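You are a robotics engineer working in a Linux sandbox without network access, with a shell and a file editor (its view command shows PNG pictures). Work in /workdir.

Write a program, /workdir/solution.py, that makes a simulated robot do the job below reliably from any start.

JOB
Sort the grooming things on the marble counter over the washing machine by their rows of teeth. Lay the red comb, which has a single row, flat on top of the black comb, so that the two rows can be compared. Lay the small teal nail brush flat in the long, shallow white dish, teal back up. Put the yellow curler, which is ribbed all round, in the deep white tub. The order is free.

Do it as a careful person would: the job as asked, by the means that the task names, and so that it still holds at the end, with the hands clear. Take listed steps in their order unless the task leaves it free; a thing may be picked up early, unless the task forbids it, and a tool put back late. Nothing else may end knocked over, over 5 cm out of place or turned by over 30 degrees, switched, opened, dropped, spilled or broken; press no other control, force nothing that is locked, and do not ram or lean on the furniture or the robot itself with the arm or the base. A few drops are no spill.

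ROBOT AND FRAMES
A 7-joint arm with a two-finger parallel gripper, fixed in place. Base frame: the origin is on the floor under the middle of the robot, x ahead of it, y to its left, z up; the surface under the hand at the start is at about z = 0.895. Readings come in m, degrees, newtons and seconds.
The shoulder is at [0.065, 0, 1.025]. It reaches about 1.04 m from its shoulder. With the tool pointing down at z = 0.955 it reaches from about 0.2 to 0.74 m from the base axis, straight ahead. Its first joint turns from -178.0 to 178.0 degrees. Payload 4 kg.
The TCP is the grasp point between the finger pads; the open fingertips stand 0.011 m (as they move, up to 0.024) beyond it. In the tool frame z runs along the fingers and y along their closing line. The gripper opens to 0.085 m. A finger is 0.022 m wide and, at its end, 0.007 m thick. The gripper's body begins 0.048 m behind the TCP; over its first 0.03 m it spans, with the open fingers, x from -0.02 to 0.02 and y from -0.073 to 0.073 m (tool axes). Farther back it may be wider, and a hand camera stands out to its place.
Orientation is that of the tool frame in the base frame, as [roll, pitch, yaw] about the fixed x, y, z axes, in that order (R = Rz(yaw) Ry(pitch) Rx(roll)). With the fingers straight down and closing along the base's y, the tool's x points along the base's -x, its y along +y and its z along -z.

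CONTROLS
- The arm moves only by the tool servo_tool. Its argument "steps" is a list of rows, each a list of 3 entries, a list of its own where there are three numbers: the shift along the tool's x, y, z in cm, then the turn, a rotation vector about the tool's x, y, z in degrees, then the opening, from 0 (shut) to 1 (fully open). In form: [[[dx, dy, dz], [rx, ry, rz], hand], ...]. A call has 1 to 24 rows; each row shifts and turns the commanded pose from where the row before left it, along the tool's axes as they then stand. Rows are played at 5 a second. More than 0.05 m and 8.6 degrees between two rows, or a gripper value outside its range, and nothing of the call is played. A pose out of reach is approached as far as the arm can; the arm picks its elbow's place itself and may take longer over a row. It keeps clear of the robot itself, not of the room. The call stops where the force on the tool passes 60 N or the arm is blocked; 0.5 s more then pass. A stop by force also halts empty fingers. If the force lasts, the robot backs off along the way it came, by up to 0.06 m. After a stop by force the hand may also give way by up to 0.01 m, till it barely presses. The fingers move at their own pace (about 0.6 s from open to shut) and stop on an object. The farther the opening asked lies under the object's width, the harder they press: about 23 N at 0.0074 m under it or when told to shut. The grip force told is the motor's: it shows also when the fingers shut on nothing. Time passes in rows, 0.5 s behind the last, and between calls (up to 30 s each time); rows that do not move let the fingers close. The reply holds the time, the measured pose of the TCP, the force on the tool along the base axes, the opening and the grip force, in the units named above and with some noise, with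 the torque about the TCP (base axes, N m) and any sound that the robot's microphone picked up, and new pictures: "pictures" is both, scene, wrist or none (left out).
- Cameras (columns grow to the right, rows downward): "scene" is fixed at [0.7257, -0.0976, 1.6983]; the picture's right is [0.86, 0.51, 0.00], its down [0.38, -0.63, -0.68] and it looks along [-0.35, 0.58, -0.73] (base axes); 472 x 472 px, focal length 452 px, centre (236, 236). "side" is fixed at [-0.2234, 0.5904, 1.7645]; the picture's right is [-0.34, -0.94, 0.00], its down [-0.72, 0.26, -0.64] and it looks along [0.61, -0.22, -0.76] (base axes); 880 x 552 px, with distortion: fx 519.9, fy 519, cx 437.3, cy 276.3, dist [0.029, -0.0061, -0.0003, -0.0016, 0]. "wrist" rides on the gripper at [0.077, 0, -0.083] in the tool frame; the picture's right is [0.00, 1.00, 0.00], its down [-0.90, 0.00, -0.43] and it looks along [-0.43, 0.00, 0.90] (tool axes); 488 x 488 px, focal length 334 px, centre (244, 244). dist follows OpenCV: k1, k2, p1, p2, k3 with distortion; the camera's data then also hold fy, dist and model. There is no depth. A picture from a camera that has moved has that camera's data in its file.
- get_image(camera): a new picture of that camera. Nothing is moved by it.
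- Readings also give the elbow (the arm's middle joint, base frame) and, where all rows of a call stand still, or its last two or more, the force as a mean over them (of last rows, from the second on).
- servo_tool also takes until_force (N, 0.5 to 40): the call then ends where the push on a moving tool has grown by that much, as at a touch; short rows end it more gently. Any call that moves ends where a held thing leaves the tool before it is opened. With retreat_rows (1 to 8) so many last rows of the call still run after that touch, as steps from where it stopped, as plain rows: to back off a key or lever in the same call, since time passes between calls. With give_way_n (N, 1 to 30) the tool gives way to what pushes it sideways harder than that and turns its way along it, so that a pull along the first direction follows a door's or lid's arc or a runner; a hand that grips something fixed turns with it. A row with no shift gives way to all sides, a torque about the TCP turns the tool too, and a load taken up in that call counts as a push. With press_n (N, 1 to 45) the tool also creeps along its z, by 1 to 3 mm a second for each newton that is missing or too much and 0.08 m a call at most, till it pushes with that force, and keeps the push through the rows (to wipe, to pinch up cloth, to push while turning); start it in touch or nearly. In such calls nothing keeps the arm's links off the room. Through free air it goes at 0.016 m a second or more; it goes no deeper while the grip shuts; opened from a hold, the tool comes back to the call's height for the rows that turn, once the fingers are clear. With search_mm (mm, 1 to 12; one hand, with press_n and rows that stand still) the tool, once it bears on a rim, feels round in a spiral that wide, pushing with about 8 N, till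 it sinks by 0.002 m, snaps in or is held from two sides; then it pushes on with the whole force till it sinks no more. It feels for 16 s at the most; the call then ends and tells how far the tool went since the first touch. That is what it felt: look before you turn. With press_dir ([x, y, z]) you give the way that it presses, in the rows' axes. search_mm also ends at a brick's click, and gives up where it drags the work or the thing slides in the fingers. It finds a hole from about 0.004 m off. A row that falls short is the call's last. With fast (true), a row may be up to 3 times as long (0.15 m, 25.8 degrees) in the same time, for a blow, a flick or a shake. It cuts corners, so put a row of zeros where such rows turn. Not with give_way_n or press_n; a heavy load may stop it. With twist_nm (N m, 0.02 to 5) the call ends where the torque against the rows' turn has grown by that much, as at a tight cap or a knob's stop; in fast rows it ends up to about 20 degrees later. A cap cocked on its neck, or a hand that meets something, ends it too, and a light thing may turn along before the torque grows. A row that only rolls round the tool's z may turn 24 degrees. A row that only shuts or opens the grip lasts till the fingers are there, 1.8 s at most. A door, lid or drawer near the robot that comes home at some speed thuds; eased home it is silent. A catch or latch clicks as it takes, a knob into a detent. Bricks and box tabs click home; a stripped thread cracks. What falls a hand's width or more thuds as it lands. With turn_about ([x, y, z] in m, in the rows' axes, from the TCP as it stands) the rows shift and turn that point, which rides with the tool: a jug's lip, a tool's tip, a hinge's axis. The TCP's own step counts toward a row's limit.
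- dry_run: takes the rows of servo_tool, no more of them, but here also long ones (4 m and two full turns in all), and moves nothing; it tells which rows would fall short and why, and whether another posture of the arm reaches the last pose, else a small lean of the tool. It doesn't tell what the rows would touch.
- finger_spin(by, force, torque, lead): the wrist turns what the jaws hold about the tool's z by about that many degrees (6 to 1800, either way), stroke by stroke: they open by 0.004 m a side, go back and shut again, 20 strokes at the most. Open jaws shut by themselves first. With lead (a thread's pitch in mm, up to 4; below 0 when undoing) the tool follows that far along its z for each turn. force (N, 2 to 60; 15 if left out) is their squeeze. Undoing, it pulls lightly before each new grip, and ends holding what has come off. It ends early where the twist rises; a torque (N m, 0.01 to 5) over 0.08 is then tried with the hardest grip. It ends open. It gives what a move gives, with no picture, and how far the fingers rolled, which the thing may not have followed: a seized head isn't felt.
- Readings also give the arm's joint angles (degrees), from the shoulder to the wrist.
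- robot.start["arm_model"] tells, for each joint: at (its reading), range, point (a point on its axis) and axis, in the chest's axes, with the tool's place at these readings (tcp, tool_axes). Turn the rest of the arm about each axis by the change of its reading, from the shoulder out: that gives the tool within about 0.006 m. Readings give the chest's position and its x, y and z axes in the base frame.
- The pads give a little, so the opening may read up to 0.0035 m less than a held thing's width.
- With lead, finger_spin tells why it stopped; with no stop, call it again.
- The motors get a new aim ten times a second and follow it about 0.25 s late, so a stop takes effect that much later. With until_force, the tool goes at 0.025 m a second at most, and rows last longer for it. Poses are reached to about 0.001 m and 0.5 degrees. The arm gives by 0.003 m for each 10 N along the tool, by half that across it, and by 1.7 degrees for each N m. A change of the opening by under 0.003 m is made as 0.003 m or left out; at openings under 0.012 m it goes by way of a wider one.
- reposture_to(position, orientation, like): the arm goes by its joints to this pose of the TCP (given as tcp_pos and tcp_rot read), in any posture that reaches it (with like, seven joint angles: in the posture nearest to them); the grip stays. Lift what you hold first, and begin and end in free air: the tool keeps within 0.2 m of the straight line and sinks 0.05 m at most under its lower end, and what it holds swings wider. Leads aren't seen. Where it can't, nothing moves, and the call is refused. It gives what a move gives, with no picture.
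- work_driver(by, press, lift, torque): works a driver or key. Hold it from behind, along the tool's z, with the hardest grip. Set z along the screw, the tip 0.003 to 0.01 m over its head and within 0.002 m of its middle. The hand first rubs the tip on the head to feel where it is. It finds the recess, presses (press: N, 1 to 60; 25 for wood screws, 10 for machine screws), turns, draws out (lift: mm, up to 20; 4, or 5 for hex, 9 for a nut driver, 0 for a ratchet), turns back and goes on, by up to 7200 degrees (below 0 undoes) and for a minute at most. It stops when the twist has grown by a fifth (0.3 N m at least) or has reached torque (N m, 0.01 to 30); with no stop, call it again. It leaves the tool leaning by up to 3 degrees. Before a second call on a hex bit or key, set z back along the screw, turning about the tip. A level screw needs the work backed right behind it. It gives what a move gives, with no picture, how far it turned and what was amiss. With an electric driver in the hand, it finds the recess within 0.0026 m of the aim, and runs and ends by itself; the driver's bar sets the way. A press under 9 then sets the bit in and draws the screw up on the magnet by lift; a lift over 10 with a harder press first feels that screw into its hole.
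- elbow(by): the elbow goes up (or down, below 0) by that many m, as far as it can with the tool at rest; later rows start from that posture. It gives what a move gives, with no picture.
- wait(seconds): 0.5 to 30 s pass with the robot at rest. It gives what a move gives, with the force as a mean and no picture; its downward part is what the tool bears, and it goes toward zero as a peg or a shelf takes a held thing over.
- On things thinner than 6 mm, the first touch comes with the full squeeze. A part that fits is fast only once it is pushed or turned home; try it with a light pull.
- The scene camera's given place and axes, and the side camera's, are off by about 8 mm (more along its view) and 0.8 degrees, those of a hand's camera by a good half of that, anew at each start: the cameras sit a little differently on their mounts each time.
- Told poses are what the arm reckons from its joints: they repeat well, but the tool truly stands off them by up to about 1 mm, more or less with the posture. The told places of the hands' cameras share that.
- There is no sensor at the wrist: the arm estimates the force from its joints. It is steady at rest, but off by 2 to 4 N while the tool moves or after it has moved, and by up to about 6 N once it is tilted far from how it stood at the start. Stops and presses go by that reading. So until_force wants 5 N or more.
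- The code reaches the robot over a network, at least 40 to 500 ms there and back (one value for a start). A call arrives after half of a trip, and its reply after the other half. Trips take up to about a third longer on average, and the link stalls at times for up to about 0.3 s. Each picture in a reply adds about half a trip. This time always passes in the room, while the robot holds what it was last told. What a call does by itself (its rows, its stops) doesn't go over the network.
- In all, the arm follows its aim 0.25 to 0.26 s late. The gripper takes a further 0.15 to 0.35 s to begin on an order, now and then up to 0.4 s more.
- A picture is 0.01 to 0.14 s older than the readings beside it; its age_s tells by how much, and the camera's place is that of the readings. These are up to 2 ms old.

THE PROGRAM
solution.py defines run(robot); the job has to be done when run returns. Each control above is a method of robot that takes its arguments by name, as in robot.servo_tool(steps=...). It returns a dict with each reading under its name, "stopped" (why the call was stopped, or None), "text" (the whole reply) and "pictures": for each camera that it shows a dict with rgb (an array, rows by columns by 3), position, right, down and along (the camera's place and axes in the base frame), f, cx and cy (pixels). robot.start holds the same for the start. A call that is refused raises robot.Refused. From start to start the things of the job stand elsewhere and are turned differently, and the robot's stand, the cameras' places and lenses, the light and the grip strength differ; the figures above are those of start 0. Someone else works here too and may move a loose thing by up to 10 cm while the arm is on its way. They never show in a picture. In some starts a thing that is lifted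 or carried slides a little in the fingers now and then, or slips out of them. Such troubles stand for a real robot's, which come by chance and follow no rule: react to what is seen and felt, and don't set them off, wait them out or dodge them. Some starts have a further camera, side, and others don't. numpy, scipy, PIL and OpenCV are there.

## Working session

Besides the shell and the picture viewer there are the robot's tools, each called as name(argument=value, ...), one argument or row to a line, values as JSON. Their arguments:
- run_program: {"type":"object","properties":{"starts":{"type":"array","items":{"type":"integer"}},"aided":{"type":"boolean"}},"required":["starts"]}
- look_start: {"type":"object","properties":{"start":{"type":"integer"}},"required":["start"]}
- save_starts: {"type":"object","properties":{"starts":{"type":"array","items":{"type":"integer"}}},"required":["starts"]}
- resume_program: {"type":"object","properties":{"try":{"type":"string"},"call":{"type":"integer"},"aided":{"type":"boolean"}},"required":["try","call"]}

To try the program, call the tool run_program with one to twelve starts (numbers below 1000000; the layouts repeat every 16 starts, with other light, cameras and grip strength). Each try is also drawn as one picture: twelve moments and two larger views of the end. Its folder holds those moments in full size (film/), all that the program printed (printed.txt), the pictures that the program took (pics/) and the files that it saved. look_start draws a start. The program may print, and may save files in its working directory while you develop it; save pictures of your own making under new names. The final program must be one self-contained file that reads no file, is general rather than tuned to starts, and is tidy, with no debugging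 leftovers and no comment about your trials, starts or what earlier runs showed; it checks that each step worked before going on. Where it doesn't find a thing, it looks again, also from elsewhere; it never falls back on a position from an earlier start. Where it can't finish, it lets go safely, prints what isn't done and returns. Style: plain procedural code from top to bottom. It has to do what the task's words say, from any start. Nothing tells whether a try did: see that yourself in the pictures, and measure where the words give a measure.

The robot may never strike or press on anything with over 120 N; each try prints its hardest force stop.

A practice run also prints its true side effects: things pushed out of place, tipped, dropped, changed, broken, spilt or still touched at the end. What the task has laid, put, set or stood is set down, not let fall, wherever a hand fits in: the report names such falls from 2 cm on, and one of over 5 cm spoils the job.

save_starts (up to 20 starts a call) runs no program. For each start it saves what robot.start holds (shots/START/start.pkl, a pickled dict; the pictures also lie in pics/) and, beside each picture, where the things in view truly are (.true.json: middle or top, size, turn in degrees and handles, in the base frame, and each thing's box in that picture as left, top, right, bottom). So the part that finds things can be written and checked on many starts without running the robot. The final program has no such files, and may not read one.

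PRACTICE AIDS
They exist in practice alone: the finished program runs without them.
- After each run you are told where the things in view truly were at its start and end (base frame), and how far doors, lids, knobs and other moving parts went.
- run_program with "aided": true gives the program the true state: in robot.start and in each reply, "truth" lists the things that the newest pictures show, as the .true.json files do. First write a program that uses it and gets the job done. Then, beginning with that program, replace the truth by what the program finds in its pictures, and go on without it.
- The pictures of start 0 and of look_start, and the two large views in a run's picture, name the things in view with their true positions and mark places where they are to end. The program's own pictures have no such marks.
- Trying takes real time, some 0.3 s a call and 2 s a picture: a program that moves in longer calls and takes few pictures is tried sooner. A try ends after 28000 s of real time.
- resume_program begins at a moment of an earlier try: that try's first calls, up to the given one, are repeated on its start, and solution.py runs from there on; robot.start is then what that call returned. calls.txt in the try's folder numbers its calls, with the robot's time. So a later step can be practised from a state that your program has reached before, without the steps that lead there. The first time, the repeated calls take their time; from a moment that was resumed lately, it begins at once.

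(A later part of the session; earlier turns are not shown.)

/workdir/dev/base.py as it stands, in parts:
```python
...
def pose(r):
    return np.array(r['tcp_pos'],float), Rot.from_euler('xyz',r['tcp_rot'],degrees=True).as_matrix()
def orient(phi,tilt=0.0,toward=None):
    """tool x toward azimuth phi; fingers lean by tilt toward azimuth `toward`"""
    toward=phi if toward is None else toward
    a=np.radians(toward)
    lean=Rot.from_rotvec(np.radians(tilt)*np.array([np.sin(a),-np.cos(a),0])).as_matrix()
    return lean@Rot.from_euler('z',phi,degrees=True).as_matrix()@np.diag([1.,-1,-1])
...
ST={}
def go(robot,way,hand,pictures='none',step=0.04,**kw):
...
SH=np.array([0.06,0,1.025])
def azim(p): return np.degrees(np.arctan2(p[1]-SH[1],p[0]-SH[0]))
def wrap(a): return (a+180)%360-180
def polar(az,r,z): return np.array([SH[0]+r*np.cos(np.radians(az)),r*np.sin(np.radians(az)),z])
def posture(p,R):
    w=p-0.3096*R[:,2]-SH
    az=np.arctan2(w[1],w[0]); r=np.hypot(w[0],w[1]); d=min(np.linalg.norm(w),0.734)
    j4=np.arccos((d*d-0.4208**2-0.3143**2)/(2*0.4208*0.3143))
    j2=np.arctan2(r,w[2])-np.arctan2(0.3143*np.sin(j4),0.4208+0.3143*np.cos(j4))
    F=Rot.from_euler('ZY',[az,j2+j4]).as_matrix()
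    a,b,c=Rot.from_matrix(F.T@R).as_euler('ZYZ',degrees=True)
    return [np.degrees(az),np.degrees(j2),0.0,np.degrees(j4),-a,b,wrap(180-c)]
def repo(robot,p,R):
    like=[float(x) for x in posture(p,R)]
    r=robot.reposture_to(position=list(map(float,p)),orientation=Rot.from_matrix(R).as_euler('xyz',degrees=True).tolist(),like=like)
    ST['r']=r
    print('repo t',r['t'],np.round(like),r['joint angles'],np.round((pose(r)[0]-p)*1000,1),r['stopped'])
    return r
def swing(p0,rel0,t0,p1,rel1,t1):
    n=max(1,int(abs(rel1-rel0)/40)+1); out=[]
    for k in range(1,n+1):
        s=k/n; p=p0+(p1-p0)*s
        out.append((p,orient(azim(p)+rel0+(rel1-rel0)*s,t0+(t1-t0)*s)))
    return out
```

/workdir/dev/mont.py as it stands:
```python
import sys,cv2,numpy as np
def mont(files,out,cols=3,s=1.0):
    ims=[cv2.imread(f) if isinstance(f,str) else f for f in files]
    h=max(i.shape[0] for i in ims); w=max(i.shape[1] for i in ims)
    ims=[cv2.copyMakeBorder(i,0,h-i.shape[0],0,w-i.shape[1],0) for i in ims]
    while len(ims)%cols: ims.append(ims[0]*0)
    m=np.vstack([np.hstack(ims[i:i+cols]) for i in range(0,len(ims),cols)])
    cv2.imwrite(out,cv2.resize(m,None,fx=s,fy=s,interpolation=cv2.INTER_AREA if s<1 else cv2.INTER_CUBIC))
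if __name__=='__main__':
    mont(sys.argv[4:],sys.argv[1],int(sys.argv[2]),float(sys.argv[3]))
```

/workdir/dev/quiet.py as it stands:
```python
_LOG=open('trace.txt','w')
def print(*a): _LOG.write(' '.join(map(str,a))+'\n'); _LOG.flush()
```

View /tmp/m.png

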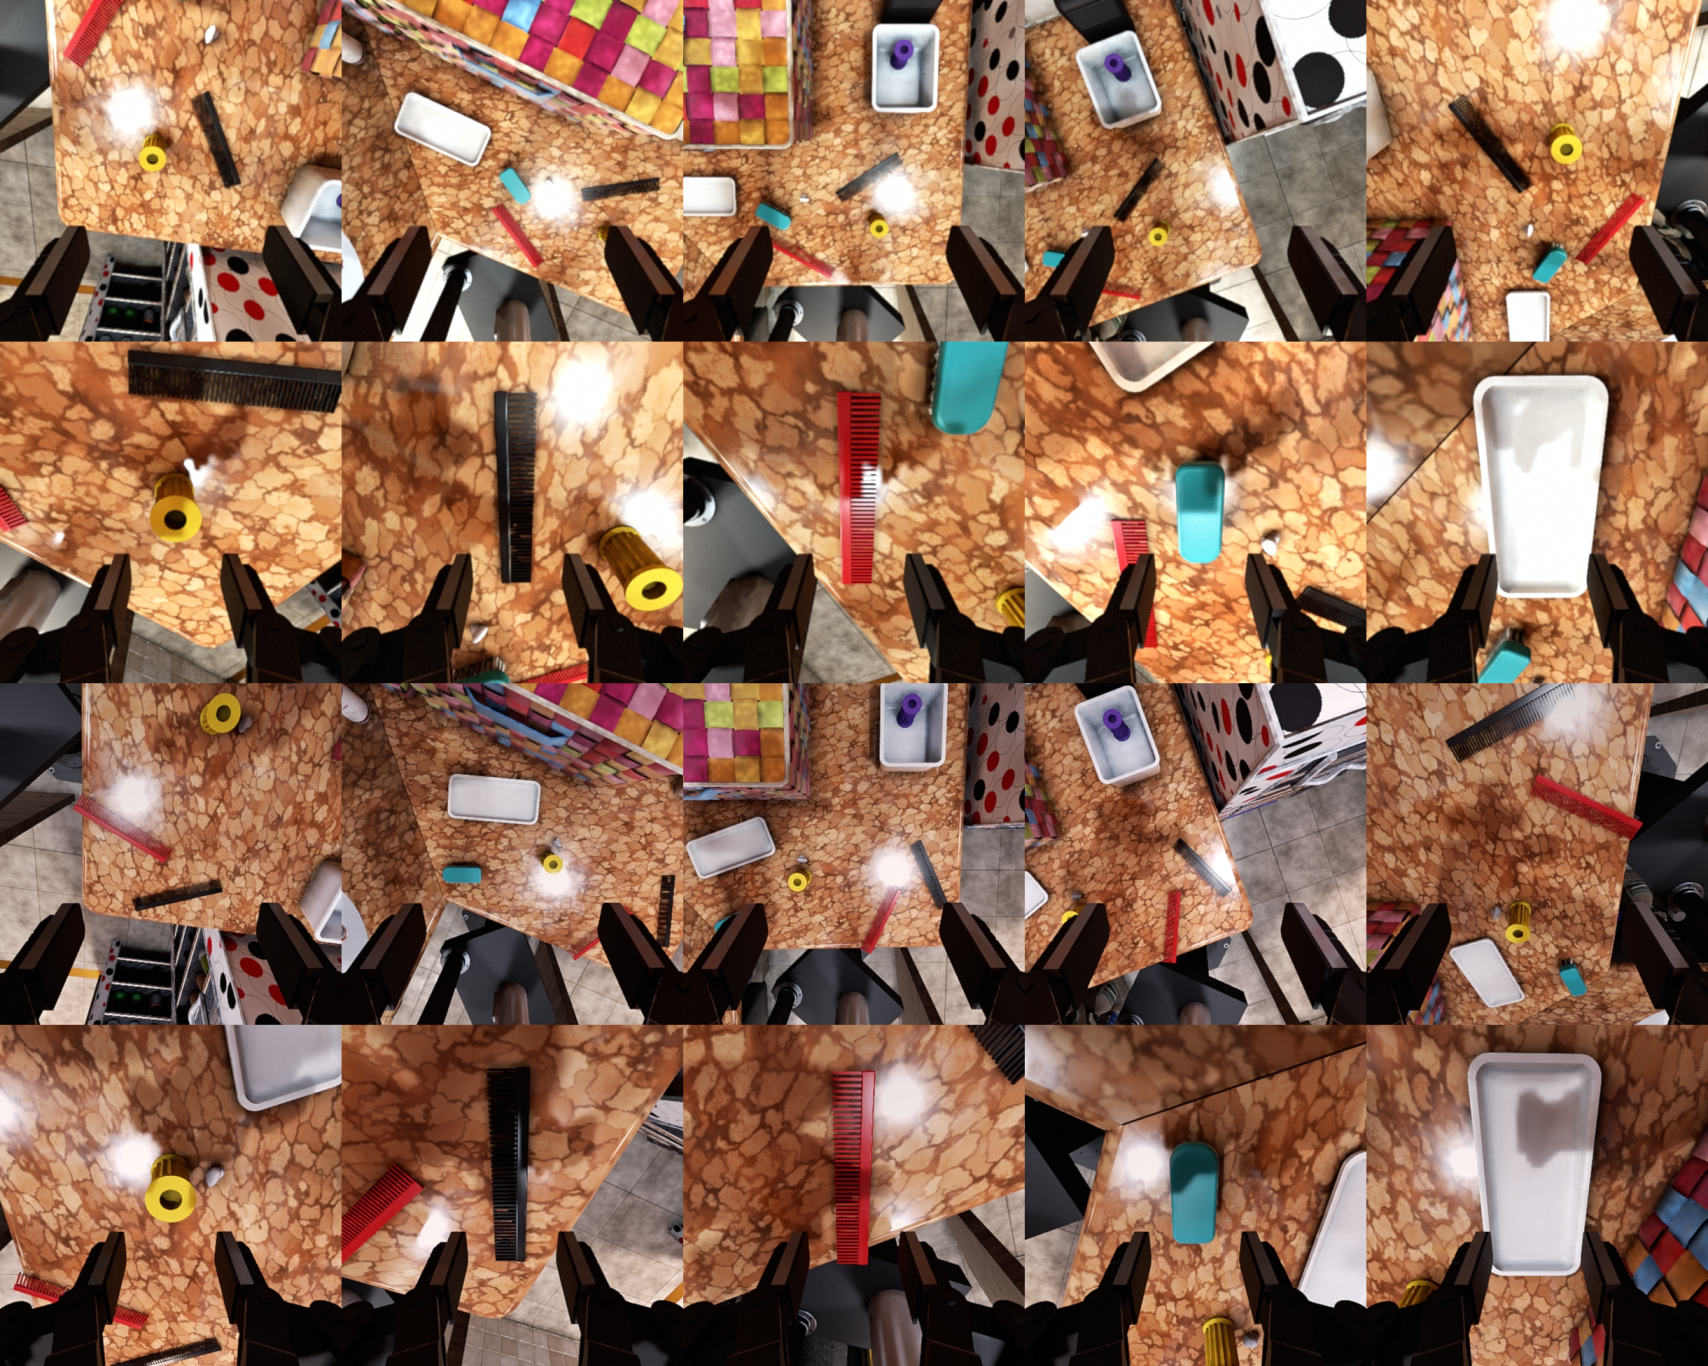

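```bash
cd /workdir; cat > dev/cal.py <<'E'
import pickle,sys,time,numpy as np,cv2
from scipy.spatial.transform import Rotation as Rot
from scipy.optimize import least_squares
from scipy.spatial import cKDTree
def cam(p,m=np.zeros(6)):
    A=np.column_stack([p['right'],p['down'],p['along']])
    return p['position']+A@m[:3],A@Rot.from_rotvec(m[3:6]).as_matrix()
def toplane(p,px,z,m):
    o,A=cam(p,m); d=np.c_[(px[:,0]+.5-p['cx'])/p['f'],(px[:,1]+.5-p['cy'])/p['f'],np.ones(len(px))]@A.T
    return o+d*((z-o[2])/d[:,2])[:,None]
def proj(p,X,m):
    o,A=cam(p,m); c=(X-o)@A
    return np.stack([c[...,0]/c[...,2]*p['f']+p['cx']-.5,c[...,1]/c[...,2]*p['f']+p['cy']-.5],-1)
def feats(p,res=0.0012):
    xs=np.arange(-0.1,0.9,res); ys=np.arange(-0.1,0.9,res)
    X=np.stack([*np.meshgrid(xs,ys),np.full((len(ys),len(xs)),0.895)],-1)
    px=proj(p,X,np.zeros(6)).astype(np.float32)
    g=cv2.remap(cv2.cvtColor(p['rgb'],cv2.COLOR_RGB2GRAY),px[...,0],px[...,1],cv2.INTER_LINEAR)
    k,d=cv2.SIFT_create(2500,contrastThreshold=0.02,enable_precise_upscale=True).detectAndCompute(g,None)
    k=np.array([q.pt for q in k]); W=np.c_[xs[0]+k*res,np.full(len(k),0.895)]
    return W,proj(p,W,np.zeros(6)),d
def calib(pics,freez=True):
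    F=[feats(p) for p in pics]; pairs=[]
    for i in range(len(F)):
        for j in range(i):
            mask=(np.linalg.norm(F[i][0][:,None,:2]-F[j][0][None,:,:2],axis=2)<0.03).astype(np.uint8)
            ms=cv2.BFMatcher().knnMatch(F[i][2],F[j][2],2,mask)
            ms=[m[0] for m in ms if len(m)==2 and m[0].distance<0.6*m[1].distance]
            if len(ms)>15:
                ms=ms[::max(1,len(ms)//80)]
                pairs.append((i,j,F[i][1][[m.queryIdx for m in ms]],F[j][1][[m.trainIdx for m in ms]]))
    def res(x):
        z=0.895+(x[6] if freez else 0)
        r=[(toplane(pics[i],a,z,x)-toplane(pics[j],b,z,x))[:,:2].ravel()/0.0007 for i,j,a,b in pairs]
        return np.concatenate(r+[x/np.array([.004]*3+[.008]*3+[.003])])
    s=least_squares(res,np.zeros(7),loss='soft_l1',x_scale=0.003)
    s=least_squares(res,s.x,loss='cauchy',x_scale=0.003)
    return s.x,np.median(np.abs(res(s.x)))*0.7,np.median(np.abs(res(0*s.x)))*0.7,len(pairs)
if __name__=='__main__':
  for n in (1,2,5,9,12,15):
    L=pickle.load(open(f'runs/003_start{n}/log.pkl','rb'))
    P=[r['pictures']['wrist'] for r in L]
    for sel,fz in ((P[1:6],True),(P[1:6],False),(P[6:],False),(P[1:],True)):
        t=time.time();x,e,e0,k=calib(sel,fz); print(n,len(sel),np.round(x[:3]*1000,1),np.round(np.degrees(x[3:6]),2),round(x[6]*1000,1),'res',round(e,2),round(e0,2),k,round(time.time()-t,1))
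E
python3 dev/cal.py
```

```text
1 5 [ 0.7 -1.3 -4.6] [-0.06  0.13 -0.36] 1.4 res 0.54 2.19 10 2.2
1 5 [ 0.8 -2.  -3.6] [-0.09  0.12 -0.36] 0.0 res 0.55 2.19 10 2.0
1 5 [-0.2 -0.4 -3.9] [ 0.19  0.24 -0.19] 0.0 res 0.31 1.65 7 0.7
1 10 [ 0.1 -0.3 -5. ] [ 0.07  0.18 -0.26] 1.2 res 0.53 1.68 42 4.5
2 5 [-3.5 -4.1  4.2] [-0.08  0.12  0.13] 0.4 res 0.35 4.01 10 2.0
2 5 [-3.4 -4.3  4.5] [-0.1   0.11  0.13] 0.0 res 0.35 4.01 10 1.8
2 5 [-2.5 -4.8  4.8] [-0.17 -0.02  0.14] 0.0 res 0.15 3.98 7 0.8
2 10 [-3.1 -4.6  4.9] [-0.12  0.09  0.14] -0.2 res 0.29 4.02 42 4.7
5 5 [ 0.5 -2.2  4. ] [-0.07  0.15  0.09] -0.6 res 0.26 2.1 10 2.1
5 5 [ 0.5 -1.8  3.5] [-0.04  0.15  0.08] 0.0 res 0.27 2.1 10 1.9
5 5 [-0.1 -1.5  4.6] [0.01 0.26 0.1 ] 0.0 res 0.16 3.86 7 0.7
5 10 [ 0.3 -1.3  4.2] [0.01 0.18 0.15] 0.4 res 0.28 3.13 42 4.4
9 5 [ 0.6 -2.8 10.5] [0.12 0.06 0.2 ] 1.5 res 0.26 5.29 10 2.0
9 5 [ 0.6 -3.7 11.5] [0.06 0.06 0.2 ] 0.0 res 0.28 5.29 10 1.8
9 5 [ 1.5 -4.2 11.9] [-0.06 -0.04  0.16] 0.0 res 0.17 7.22 8 0.8
9 10 [ 1.  -3.7 11.3] [0.04 0.03 0.19] 0.4 res 0.27 6.68 43 4.5
12 5 [-0.8 -3.8  0.4] [-0.06  0.27  0.49] 0.0 res 0.21 2.83 10 1.9
12 5 [-0.8 -3.8  0.4] [-0.06  0.27  0.49] 0.0 res 0.21 2.83 10 1.8
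12 5 [-0.8 -4.1  0.9] [-0.08  0.31  0.53] 0.0 res 0.23 3.45 10 0.8
12 10 [-0.6 -4.   0.5] [-0.11  0.25  0.5 ] 0.5 res 0.23 3.27 45 4.1
15 5 [ 3.4  1.5 14.2] [ 0.05 -0.14 -0.04] 0.1 res 0.27 3.75 10 1.9
15 5 [ 3.4  1.4 14.2] [ 0.05 -0.14 -0.04] 0.0 res 0.27 3.75 10 2.0
15 5 [ 3.3  0.5 14.8] [-0.09 -0.13 -0.03] 0.0 res 0.13 7.47 8 0.8
15 10 [ 3.1  0.7 14.8] [-0.05 -0.11 -0.03] 0.0 res 0.25 5.14 42 4.6
```

save_starts(
  starts=[16,17,18,19,20,22,23,26,27,28,29,31,32,33,34,35,36,38,39,42],
)

```text
shots/16: start.pkl, pics/000_scene.true.json, pics/000_wrist.true.json, pics/000_side.true.json
shots/17: start.pkl, pics/000_scene.true.json, pics/000_wrist.true.json, pics/000_side.true.json
shots/18: start.pkl, pics/000_scene.true.json, pics/000_wrist.true.json, pics/000_side.true.json
shots/19: start.pkl, pics/000_scene.true.json, pics/000_wrist.true.json, pics/000_side.true.json
shots/20: start.pkl, pics/000_scene.true.json, pics/000_wrist.true.json, pics/000_side.true.json
shots/22: start.pkl, pics/000_scene.true.json, pics/000_wrist.true.json, pics/000_side.true.json
shots/23: start.pkl, pics/000_scene.true.json, pics/000_wrist.true.json, pics/000_side.true.json
shots/26: start.pkl, pics/000_scene.true.json, pics/000_wrist.true.json, pics/000_side.true.json
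shots/27: start.pkl, pics/000_scene.true.json, pics/000_wrist.true.json, pics/000_side.true.json
shots/28: start.pkl, pics/000_scene.true.json, pics/000_wrist.true.json, pics/000_side.true.json
shots/29: start.pkl, pics/000_scene.true.json, pics/000_wrist.true.json, pics/000_side.true.json
shots/31: start.pkl, pics/000_scene.true.json, pics/000_wrist.true.json, pics/000_side.true.json
shots/32: start.pkl, pics/000_scene.true.json, pics/000_wrist.true.json, pics/000_side.true.json
shots/33: start.pkl, pics/000_scene.true.json, pics/000_wrist.true.json, pics/000_side.true.json
shots/34: start.pkl, pics/000_scene.true.json, pics/000_wrist.true.json, pics/000_side.true.json
shots/35: start.pkl, pics/000_scene.true.json, pics/000_wrist.true.json, pics/000_side.true.json
shots/36: start.pkl, pics/000_scene.true.json, pics/000_wrist.true.json, pics/000_side.true.json
shots/38: start.pkl, pics/000_scene.true.json, pics/000_wrist.true.json, pics/000_side.true.json
shots/39: start.pkl, pics/000_scene.true.json, pics/000_wrist.true.json, pics/000_side.true.json
shots/42: start.pkl, pics/000_scene.true.json, pics/000_wrist.true.json, pics/000_side.true.json
```

```bash
cd /workdir; python3 - <<'E'
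import sys,pickle,cv2,glob; sys.path.insert(0,'dev')
from mont import mont
ns=sorted(int(d.split('/')[1]) for d in glob.glob('shots/*'))
mont([f'shots/{n}/pics/000_wrist.png' for n in ns],'/tmp/m.png',6,0.5)
print([(n,len(pickle.load(open(f'shots/{n}/start.pkl','rb'))['pictures'])) for n in ns if n>15])
for n in (0,16,32,1,17,33): 
    s=pickle.load(open(f'shots/{n}/start.pkl','rb')); print(n,s['tcp_pos'],s['pictures']['scene']['position'],s['pictures']['wrist']['f'],s['pictures']['wrist'].get('dist'),s['pictures']['wrist']['rgb'].shape)
E
```

```text
[(16, 3), (17, 3), (18, 3), (19, 3), (20, 3), (22, 3), (23, 3), (26, 3), (27, 3), (28, 3), (29, 3), (31, 3), (32, 3), (33, 3), (34, 3), (35, 3), (36, 3), (38, 3), (39, 3), (42, 3)]
0 [0.0908, 0.365, 1.1645] [ 0.7257 -0.0976  1.6983] 334.5 None (488, 488, 3)
16 [0.2594, 0.2728, 1.1648] [ 0.6793 -0.0236  1.783 ] 334.5 None (488, 488, 3)
32 [0.3655, 0.0881, 1.1642] [0.957  0.1178 1.6765] 334.5 None (488, 488, 3)
1 [0.2564, 0.2749, 1.1641] [-0.2417  0.7106  1.7802] 334.5 None (488, 488, 3)
17 [0.3761, 0.0191, 1.1642] [-0.2942  0.6348  1.7179] 334.5 None (488, 488, 3)
33 [0.2401, 0.2901, 1.2064] [ 0.6467 -0.2432  2.1228] 334.5 None (488, 488, 3)
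```

View /tmp/m.png

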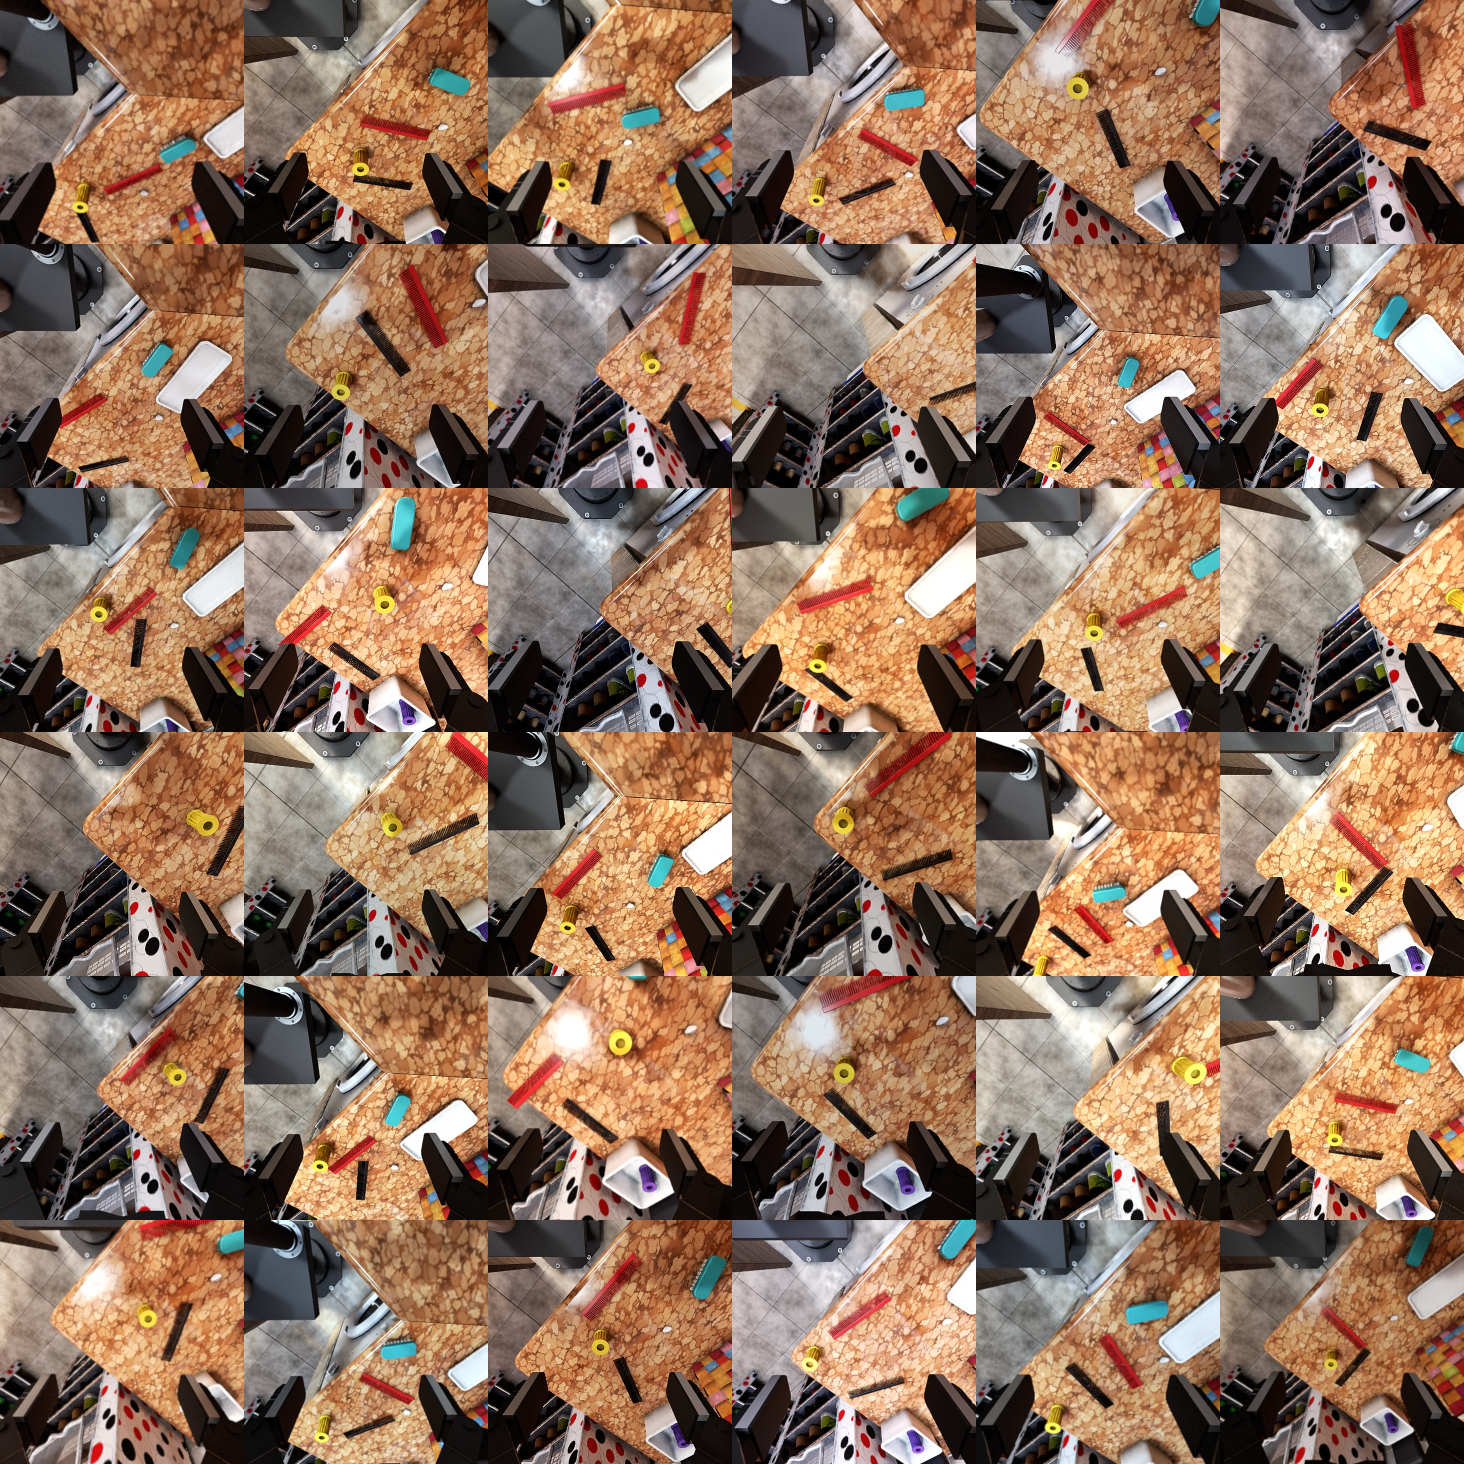

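```bash
cd /workdir; cat > dev/col.py <<'E'
import pickle,sys,json,glob,numpy as np,cv2
sys.path.insert(0,'dev')
from cal import proj
def hsv(px):
    h=cv2.cvtColor(px.reshape(-1,1,3).astype(np.float32)/255,cv2.COLOR_RGB2HSV).reshape(-1,3); h[:,0]=(h[:,0]+60)%360-60; return h
for n in sorted(int(d.split('/')[1]) for d in glob.glob('shots/*')):
    s=pickle.load(open(f'shots/{n}/start.pkl','rb')); p=s['pictures']['wrist']
    im=cv2.GaussianBlur(p['rgb'],(0,0),0.8)
    T=json.load(open(f'shots/{n}/pics/000_scene.true.json'))['things']
    H=hsv(im); m=(H[:,0]>8)&(H[:,0]<45)&(H[:,1]>0.3)&(H[:,2]>0.3)
    out=f'{n:2d} M h{np.percentile(H[m,0],[2,50,98]).round()} s{np.percentile(H[m,1],[2,50,98]).round(2)} v{np.percentile(H[m,2],[2,50,98]).round(2)}'
    k=0
    for t in T:
        if 'foot_top_z' not in t or t['name'] not in('comb','hair curler','wax disc dish'): continue
        nm=t['name']
        if nm=='comb': nm=['R','K'][k]; k+=1
        if nm=='hair curler' and t['foot_top_z'][0]>0.897: continue
        a=np.radians(t['yaw']); g=np.stack(np.meshgrid(np.linspace(-.35,.35,30)*t['size'][0],np.linspace(-.25,.25,9)*t['size'][1]),-1).reshape(-1,2)
        X=np.c_[g@np.array([[np.cos(a),np.sin(a)],[-np.sin(a),np.cos(a)]])+t['centre'][:2],np.full(len(g),t['foot_top_z'][1])]
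        q=proj(p,X,np.zeros(6)).round().astype(int)
        if q.min()<0 or q[:,0].max()>487 or q[:,1].max()>325: continue
        h=hsv(im[q[:,1],q[:,0]])
        out+=f' {nm[0]}:{np.median(h[:,0]):.0f},{np.median(h[:,1]):.2f},{np.median(h[:,2]):.2f}'
    print(out)
E
python3 dev/col.py
```

```text
 0 M h[18. 23. 32.] s[0.38 0.59 0.77] v[0.38 0.67 0.88]
 1 M h[19. 26. 35.] s[0.37 0.6  0.84] v[0.37 0.71 0.91] R:3,0.85,0.51
 2 M h[20. 27. 36.] s[0.36 0.58 0.78] v[0.39 0.76 0.94] R:-2,0.64,0.71
 3 M h[17. 23. 31.] s[0.34 0.55 0.75] v[0.4  0.77 0.93] R:1,0.82,0.58
 4 M h[16. 25. 32.] s[0.31 0.51 0.71] v[0.38 0.69 0.84] K:7,0.37,0.10 h:50,0.72,0.82
 5 M h[12. 21. 28.] s[0.36 0.56 0.75] v[0.38 0.73 0.92] R:1,0.87,0.49 K:8,0.52,0.11
 6 M h[18. 24. 33.] s[0.35 0.57 0.76] v[0.36 0.69 0.87] w:-24,0.01,0.88
 7 M h[17. 25. 33.] s[0.32 0.53 0.77] v[0.35 0.67 0.8 ] R:1,0.86,0.45 K:17,0.43,0.15 h:53,0.67,0.76
 8 M h[15. 24. 30.] s[0.31 0.5  0.71] v[0.34 0.78 0.91] R:2,0.83,0.63 h:50,0.69,0.90
 9 M h[18. 28. 33.] s[0.31 0.44 0.66] v[0.32 0.79 0.89]
10 M h[17. 23. 32.] s[0.33 0.53 0.73] v[0.39 0.73 0.95]
11 M h[19. 26. 35.] s[0.31 0.49 0.78] v[0.38 0.78 0.96] R:-1,0.78,0.61 w:180,0.04,1.00
12 M h[18. 26. 35.] s[0.33 0.53 0.81] v[0.35 0.72 0.9 ] R:2,0.77,0.58 h:52,0.70,0.91
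13 M h[17. 25. 34.] s[0.31 0.52 0.75] v[0.38 0.86 1.  ] R:-1,0.80,0.86 h:51,0.71,0.93
14 M h[14. 25. 34.] s[0.32 0.5  0.7 ] v[0.42 0.75 0.92]
15 M h[18. 27. 37.] s[0.34 0.57 0.85] v[0.35 0.87 1.  ] R:2,0.74,0.82
16 M h[19. 30. 36.] s[0.31 0.48 0.74] v[0.36 0.82 0.95] R:5,0.77,0.68 h:54,0.64,0.92
17 M h[19. 29. 42.] s[0.31 0.5  0.71] v[0.38 0.94 1.  ]
18 M h[17. 24. 32.] s[0.32 0.58 0.77] v[0.4  0.68 0.85] h:48,0.78,0.85
19 M h[21. 31. 39.] s[0.31 0.48 0.72] v[0.37 0.77 0.95] K:24,0.54,0.30 h:48,0.81,0.75
20 M h[20. 27. 37.] s[0.34 0.56 0.77] v[0.43 0.82 0.99] R:0,0.81,0.62
22 M h[15. 24. 33.] s[0.32 0.62 0.81] v[0.35 0.65 0.83] R:2,0.87,0.49 K:21,0.59,0.14 h:46,0.82,0.80
23 M h[20. 25. 39.] s[0.36 0.58 0.75] v[0.44 0.85 1.  ]
26 M h[19. 29. 42.] s[0.31 0.51 0.75] v[0.42 0.91 1.  ] R:4,0.75,0.69
27 M h[17. 24. 32.] s[0.35 0.56 0.76] v[0.4  0.71 0.91] R:5,0.79,0.48 K:14,0.49,0.14 h:50,0.74,0.93
28 M h[20. 26. 37.] s[0.34 0.54 0.75] v[0.39 0.77 0.98]
29 M h[17. 25. 32.] s[0.33 0.56 0.75] v[0.39 0.84 1.  ] R:0,0.77,0.79 K:16,0.41,0.20 h:51,0.69,0.97
31 M h[18. 25. 34.] s[0.32 0.52 0.73] v[0.38 0.66 0.81] K:6,0.32,0.09 h:49,0.72,0.74
32 M h[21. 30. 38.] s[0.3  0.45 0.69] v[0.36 0.88 1.  ] h:58,0.56,0.97
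33 M h[18. 28. 39.] s[0.33 0.54 0.8 ] v[0.37 0.87 1.  ] R:5,0.81,0.67
34 M h[15. 25. 33.] s[0.32 0.54 0.77] v[0.37 0.8  0.97] K:16,0.52,0.20 h:51,0.70,0.97
35 M h[20. 27. 37.] s[0.32 0.49 0.68] v[0.4  0.7  0.89]
36 M h[15. 23. 32.] s[0.33 0.59 0.83] v[0.35 0.68 0.86] R:4,0.71,0.52 h:46,0.78,0.85
38 M h[17. 25. 30.] s[0.31 0.43 0.66] v[0.42 0.87 0.99] R:-3,0.64,0.79 h:54,0.46,0.94
39 M h[19. 26. 36.] s[0.32 0.49 0.79] v[0.36 0.69 0.88] R:-1,0.82,0.54
42 M h[15. 25. 33.] s[0.32 0.58 0.84] v[0.33 0.64 0.8 ] R:4,0.81,0.51 K:20,0.59,0.12 h:50,0.72,0.81
```

```bash
cd /workdir; cat > dev/e3.py <<'E'
Z=0.895
def tip(g): return 0.011-0.044+np.sqrt(0.0575**2-(0.037-(0.0854-g)/2)**2)
def run(robot):
    ST['r']=robot.start
    log=[]; T={}; S=dict(rel=100,tilt=0)
    def note(r,tag=''):
        r['tag']=tag; log.append(r)
        cs=[t for t in r['truth'] if t['name']=='comb']
        if len(cs)==2: T['red'],T['black']=cs
        elif len(cs)==1 and 'red' in T:
            k=min(('red','black'),key=lambda k:np.linalg.norm(np.subtract(T[k]['centre'],cs[0]['centre']))); T[k]=cs[0]
        for t in r['truth']:
            if t['name']=='bench nail brush': T['brush']=t
            if t['name']=='hair curler' and t['yaw']!=-45: T['curler']=t
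            if t['name']=='wax disc dish' and 'top' in t: T['dish']=dict(t,centre=t['top'])
            if t['name']=='white plastic tub' and 'top' in t: T['tub']=dict(t,centre=t['top'])
        print('   ',tag,[(t['name'][:9],t['centre'],t.get('yaw'),t.get('tilt')) for t in r['truth'] if t['name'] in('comb','bench nail brush','hair curler')] if tag else '')
    def to(q,rel,tilt,hand,tag='',pic='wrist'):
        p=pose(ST['r'])[0]; q=np.array(q,float)
        way=swing(p,S['rel'],S['tilt'],q,rel,tilt); way.append(way[-1])
        r=go(robot,way,hand,pic,step=0.035); S.update(rel=rel,tilt=tilt)
        if pic!='none': note(r,tag)
        return r
    def touch(dz,hand,step=0.001):
        p,R=pose(ST['r']); r=go(robot,[(p-[0,0,dz],R)],hand,step=step,until_force=6); print('touch z',r['tcp_pos'],r['force']); return r
    def grip(h,tag):
        r=robot.servo_tool(steps=[[[0,0,0],[0,0,0],h]]*3,pictures='wrist'); ST['r']=r; print('grip',r['t'],r['finger_gap'],r['grasp_force'],r['force'],r['tcp_pos'],r['stopped']); note(r,tag)
    def up(dz,hand,tag):
        p,R=pose(ST['r']); note(go(robot,[(p+[0,0,dz],R)]*2,hand,'wrist',step=0.015),tag)
    note(robot.start)
    p=polar(45,0.40,1.18)
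    repo(robot,p,orient(145)); to(p,100,0,1.0)
    for i in range(3):
        r=robot.wait(seconds=0.5); print(r['tcp_pos'],r['tcp_rot'],r['force'])
    for az,r,z,rel1,t1 in [(85,0.48,1.30,0,16),(65,0.50,1.33,0,20),(45,0.50,1.33,0,20),(25,0.50,1.33,0,20),(40,0.44,1.15,-70,0)]:
        to(polar(az,r,z),rel1,t1,1.0)
    # curler
    tub=np.array(T['tub']['centre']); spot=tub+0.022*np.array([-.707,-.707,0])
    for tilt in range(10,45,2):
        if np.linalg.norm(spot+[0,0,0.055]-0.3096*orient(45,tilt)[:,2]-SH)<0.70: break
    def gp(c,R,g=0.036): return np.array([c[0],c[1],c[2]])-R[:,2]*(tip(g)-0.012)
    c=np.array(T['curler']['centre'])+[0,0,0.014]
    for rel in range(0,130,10):
        R=orient(azim(c)+rel,tilt); J=posture(gp(c,R),R)
        if J[1]>8 and J[3]<132: break
    print('tilt',tilt,'rel',rel,np.round(J))
    def at(c,R): q=gp(c,R); return q,wrap(np.degrees(np.arctan2(R[1,0],R[0,0]))-azim(q))
    q,rel=at(c,R); to(q+[0,0,.10],rel,tilt,0.7,'curler hover')
    c=np.array(T['curler']['centre'])+[0,0,0.014]
    q,rel=at(c,R); to(q+[0,0,.045],rel,tilt,0.7,'curler near'); to(q,rel,tilt,0.7,'curler at'); grip(0,'curler grip'); up(0.04,0,'curler up')
    R=orient(45,tilt); c=spot+[0,0,0.044]
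    q,rel=at(c-[0.09,0.09,0],R); to(q+[0,0,0.04],rel,tilt,0,'before tub')
    to(q+[0,0,0.095],rel,tilt,0,'',pic='none')
    q,rel=at(c,R); to(q+[0,0,0.095],rel,tilt,0,'over tub'); to(q+[0,0,0.015],rel,tilt,0,'in tub')
    touch(0.022,0); grip(0.55,'released'); up(0.09,0.55,'left tub')
    q,rel=at(c-[0.14,0.14,0],R); to(q+[0,0,0.11],rel,tilt,0.55,'back')
    # brush
    def relof(t,q): return (t['yaw']-azim(q)+90)%180-90
    q=np.array([*T['brush']['centre'][:2],1.02]); to(q,relof(T['brush'],q),0,0.65,'brush hover')
    q=np.array([*T['brush']['centre'][:2],0.96]); rel=relof(T['brush'],q); to(q,rel,0,0.65,'brush near')
    q[2]=Z+0.013+tip(0.034); to(q,rel,0,0.65,'',pic='none'); grip(0,'brush grip'); up(0.03,0,'brush up')
    h=q[2]; q=np.array([*T['dish']['centre'][:2],h+0.03]); rel=relof(T['dish'],q); to(q,rel,0,0,'over dish')
    q[2]=h+0.012; to(q,rel,0,0,'',pic='none'); touch(0.016,0); grip(0.55,'released'); up(0.07,0.55,'left dish')
    # comb
    qb=np.array([*T['black']['centre'][:2],1.0]); qr=np.array([*T['red']['centre'][:2],1.0])
    o=min([(wrap(T['red']['yaw']+k-azim(qr)),wrap(T['black']['yaw']+k-azim(qb))) for k in(0,180)],key=lambda o:max(abs(o[0]),abs(o[1])))
    print('rels',o)
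    to(qr,o[0],0,0.52,'red hover')
    qr=np.array([*T['red']['centre'][:2],0.94]); to(qr,o[0],0,0.52,'red near')
    qr[2]=Z+tip(0.044)+0.006; to(qr,o[0],0,0.52,'',pic='none'); r=touch(0.012,0.52); print('tip',r['tcp_pos'][2]-Z,tip(r['finger_gap']))
    h=r['tcp_pos'][2]; 
    r=robot.servo_tool(steps=[[[0,0,-0.1],[0,0,0],0.52]],pictures='none'); print(r['tcp_pos'],r['force']); ST['r']=r
    qr[2]=h+0.002; to(qr,o[0],0,0.52,'',pic='none')
    grip(0,'red grip'); up(0.025,0,'red up')
    qb[2]=h+0.027; to(qb,o[1],0,0,'over black'); qb[2]=h+0.012; to(qb,o[1],0,0,'near black'); touch(0.014,0); grip(0.5,'released'); up(0.08,0.5,'left comb')
    pickle.dump(log,open('log.pkl','wb'))
E
cat dev/quiet.py dev/base.py dev/e3.py > solution.py
```

```text
(no output)
```

run_program(
  starts=[0],
  aided=true,
)

```text
start 0: the program ran to its end; ended at 89 s after 46 calls; force stops 0; side effects: none; picture: runs/005_start0/film.png
truly, at the start (base frame, m): comb middle [0.351, 0.389, 0.897], turned 120.0 degrees; comb middle [0.546, 0.252, 0.897], turned 12.0 degrees; bench nail brush middle [0.239, 0.488, 0.911], turned 125.0 degrees; wax disc dish top [0.181, 0.639, 0.899], turned -45.0 degrees; hair curler middle [0.38, 0.26, 0.925], turned -91.0 degrees; white plastic tub top [0.689, 0.499, 0.899], turned -45.0 degrees; wax disc dish middle [0.181, 0.639, 0.901], turned -45.0 degrees; cotton wool ball middle [0.39, 0.423, 0.902]; washing machine half load key middle [0.175, 0.361, 0.768], slid to -0.0 (shut 0.0, open 0.004)
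truly, at the end (base frame, m): comb middle [0.547, 0.252, 0.901], turned 12.0 degrees; comb middle [0.547, 0.252, 0.897], turned 12.0 degrees; bench nail brush middle [0.182, 0.639, 0.915], turned 135.0 degrees; wax disc dish top [0.181, 0.639, 0.899], turned -45.0 degrees; hair curler middle [0.672, 0.482, 0.929], turned -103.0 degrees; white plastic tub top [0.689, 0.499, 0.899], turned -45.0 degrees; cotton wool ball middle [0.39, 0.423, 0.902]; white plastic tub middle [0.689, 0.499, 0.934], turned -45.0 degrees; hair curler middle [0.717, 0.527, 0.929], turned -45.0 degrees; manicure case middle [0.784, 0.581, 0.971], turned -45.0 degrees
truly, parts that move: washing machine half load key slides from 0 (shut) to 4 (open) mm: -0 at the start, -0 to -0 on the way, -0 at the end; washing machine programme dial turns from 0 (shut) to 270 (open) degrees: 0 at the start, 0 to 0 on the way, 0 at the end; right woven basket lid turns from 0 (shut) to 92 (open) degrees: -0 at the start, -0 to -0 on the way, -0 at the end; towel radiator return valve turns from 0 (shut) to 180 (open) degrees: 180 at the start, 180 to 180 on the way, 180 at the end; washing machine door turns from 0 (shut) to 125 (open) degrees: 0 at the start, 0 to 0 on the way, 0 at the end
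```

```bash
cd /workdir; cat runs/005_start0/trace.txt | grep -v '^ *$' | sed 's/bench nai/B/g; s/hair curl/C/g' | grep -v '^    ' | cut -c1-150 | tail -n +3 | grep -E -B0 'touch|grip|tilt|rels|tip|STOP|^\['; grep -E 'curler grip|curler up|brush grip|brush up|red grip|red up|released|left' runs/005_start0/trace.txt | sed 's/bench nai/B/g; s/hair curl/C/g'| cut -c1-200; python3 - <<'E'
import sys,pickle,cv2; sys.path.insert(0,'dev')
from mont import mont
L=pickle.load(open(f'runs/005_start0/log.pkl','rb'))
ims=[cv2.putText(r['pictures']['wrist']['rgb'][...,::-1].copy(),r['tag'],(5,25),0,0.8,(0,255,0),2) for r in L if r['tag']]
mont(ims,'/tmp/m.png',6,0.55)
E
```

```text
[0.3425, 0.2825, 1.1795] [179.8, -0.1, 145.1] [0.2, -0.6, 0.2]
[0.3425, 0.2825, 1.1796] [179.8, -0.1, 145.1] [0.2, -0.7, 0.3]
[0.3425, 0.2825, 1.1796] [179.8, -0.1, 145.1] [0.3, -0.7, 0.2]
--
tilt 24 rel 20 [ 30.   8.   0. 124. -24.  29.  48.]
--
grip 26.6 0.0367 23.4 [0.9, -1.1, -0.1] [0.3777, 0.2576, 0.9493] None
--
STOP stopped in row 20: the force on the tool changed by as much as was asked; the commanded pose now lies on the row's line, as far along as the tool
--
touch z [0.6707, 0.4805, 0.9532] [0.5, -0.7, 1.2]
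grip 41.3 0.046 0.1 [0.4, -0.7, 0.3] [0.6707, 0.4804, 0.9531] None
--
grip 52.7 0.0341 23.0 [1.2, -0.6, 0.7] [0.2388, 0.4876, 0.9316] None
--
STOP stopped in row 14: the force on the tool changed by as much as was asked; the commanded pose now lies on the row's line, as far along as the tool
--
touch z [0.1818, 0.6391, 0.9357] [-0.2, 0.2, 0.9]
grip 62.1 0.0469 0.2 [-0.2, 0.2, 0.5] [0.1818, 0.6391, 0.9356] None
--
rels (np.float64(66.79913303030693), np.float64(-15.407575437818394))
--
STOP stopped in row 12: the force on the tool changed by as much as was asked; the commanded pose now lies on the row's line, as far along as the tool
--
touch z [0.3516, 0.389, 0.9174] [0.9, -1.9, 1.9]
tip 0.022399999999999975 0.022200000000000004
[0.3515, 0.3892, 0.9181] [0.9, -1.5, 0.4]
--
grip 75.5 0.0299 23.1 [0.3, -1.6, -0.3] [0.3509, 0.3885, 0.9192] None
--
STOP stopped in row 13: the force on the tool changed by as much as was asked; the commanded pose now lies on the row's line, as far along as the tool
--
touch z [0.5469, 0.2521, 0.9231] [0.1, -0.4, 1.4]
grip 86.6 0.0431 0.0 [0.2, -0.5, 0.2] [0.5469, 0.2521, 0.923] None
    curler grip [('comb', [0.351, 0.389, 0.897], 120.0, 0), ('comb', [0.546, 0.252, 0.897], 12.0, 0), ('B', [0.239, 0.488, 0.911], 125.0, 0), ('C', [0.379, 0.26, 0.925], -90.0, 0), ('C', [0.717, 0.528
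    curler up [('comb', [0.351, 0.389, 0.897], 120.0, 0), ('comb', [0.546, 0.252, 0.897], 12.0, 0), ('B', [0.239, 0.488, 0.911], 125.0, 0), ('C', [0.379, 0.259, 0.965], -90.0, 0), ('C', [0.717, 0.528,
    released [('comb', [0.351, 0.389, 0.897], 120.0, 0), ('comb', [0.546, 0.252, 0.897], 12.0, 0), ('B', [0.239, 0.488, 0.911], 125.0, 0), ('C', [0.673, 0.482, 0.929], -103.0, 0), ('C', [0.717, 0.527,
    left tub [('comb', [0.351, 0.389, 0.897], 120.0, 0), ('comb', [0.546, 0.252, 0.897], 12.0, 0), ('B', [0.239, 0.488, 0.911], 125.0, 0), ('C', [0.672, 0.482, 0.929], -103.0, 0), ('C', [0.717, 0.527,
    brush grip [('comb', [0.351, 0.389, 0.897], 120.0, 0), ('comb', [0.546, 0.252, 0.897], 12.0, 0), ('B', [0.239, 0.488, 0.911], 125.0, 0), ('C', [0.672, 0.482, 0.929], -103.0, 0)]
    brush up [('comb', [0.351, 0.389, 0.897], 120.0, 0), ('comb', [0.546, 0.252, 0.897], 12.0, 0), ('B', [0.239, 0.487, 0.941], 125.0, 0), ('C', [0.672, 0.482, 0.929], -103.0, 0)]
    released [('comb', [0.351, 0.389, 0.897], 120.0, 0), ('comb', [0.546, 0.252, 0.897], 12.0, 0), ('B', [0.182, 0.639, 0.915], 135.0, 0), ('C', [0.672, 0.482, 0.929], -103.0, 0)]
    left dish [('comb', [0.351, 0.389, 0.897], 120.0, 0), ('comb', [0.546, 0.252, 0.897], 12.0, 0), ('B', [0.182, 0.639, 0.915], 135.0, 0), ('C', [0.672, 0.482, 0.929], -103.0, 0)]
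    red grip [('comb', [0.35, 0.389, 0.897], 120.0, 0), ('comb', [0.546, 0.252, 0.897], 12.0, 0), ('B', [0.182, 0.639, 0.915], 135.0, 0), ('C', [0.672, 0.482, 0.929], -103.0, 0), ('C', [0.717, 0.527, 
    red up [('comb', [0.35, 0.389, 0.922], 120.0, 0), ('comb', [0.546, 0.252, 0.897], 12.0, 0), ('B', [0.182, 0.639, 0.915], 135.0, 0), ('C', [0.672, 0.482, 0.929], -103.0, 0), ('C', [0.717, 0.527, 0.
    released [('comb', [0.547, 0.252, 0.901], 12.0, 0), ('comb', [0.547, 0.252, 0.897], 12.0, 0), ('B', [0.182, 0.639, 0.915], 135.0, 0), ('C', [0.672, 0.482, 0.929], -103.0, 0), ('C', [0.717, 0.527, 
    left comb [('comb', [0.547, 0.252, 0.901], 12.0, 0), ('comb', [0.547, 0.252, 0.897], 12.0, 0), ('B', [0.182, 0.639, 0.915], 135.0, 0), ('C', [0.672, 0.482, 0.929], -103.0, 0), ('C', [0.717, 0.527,
```

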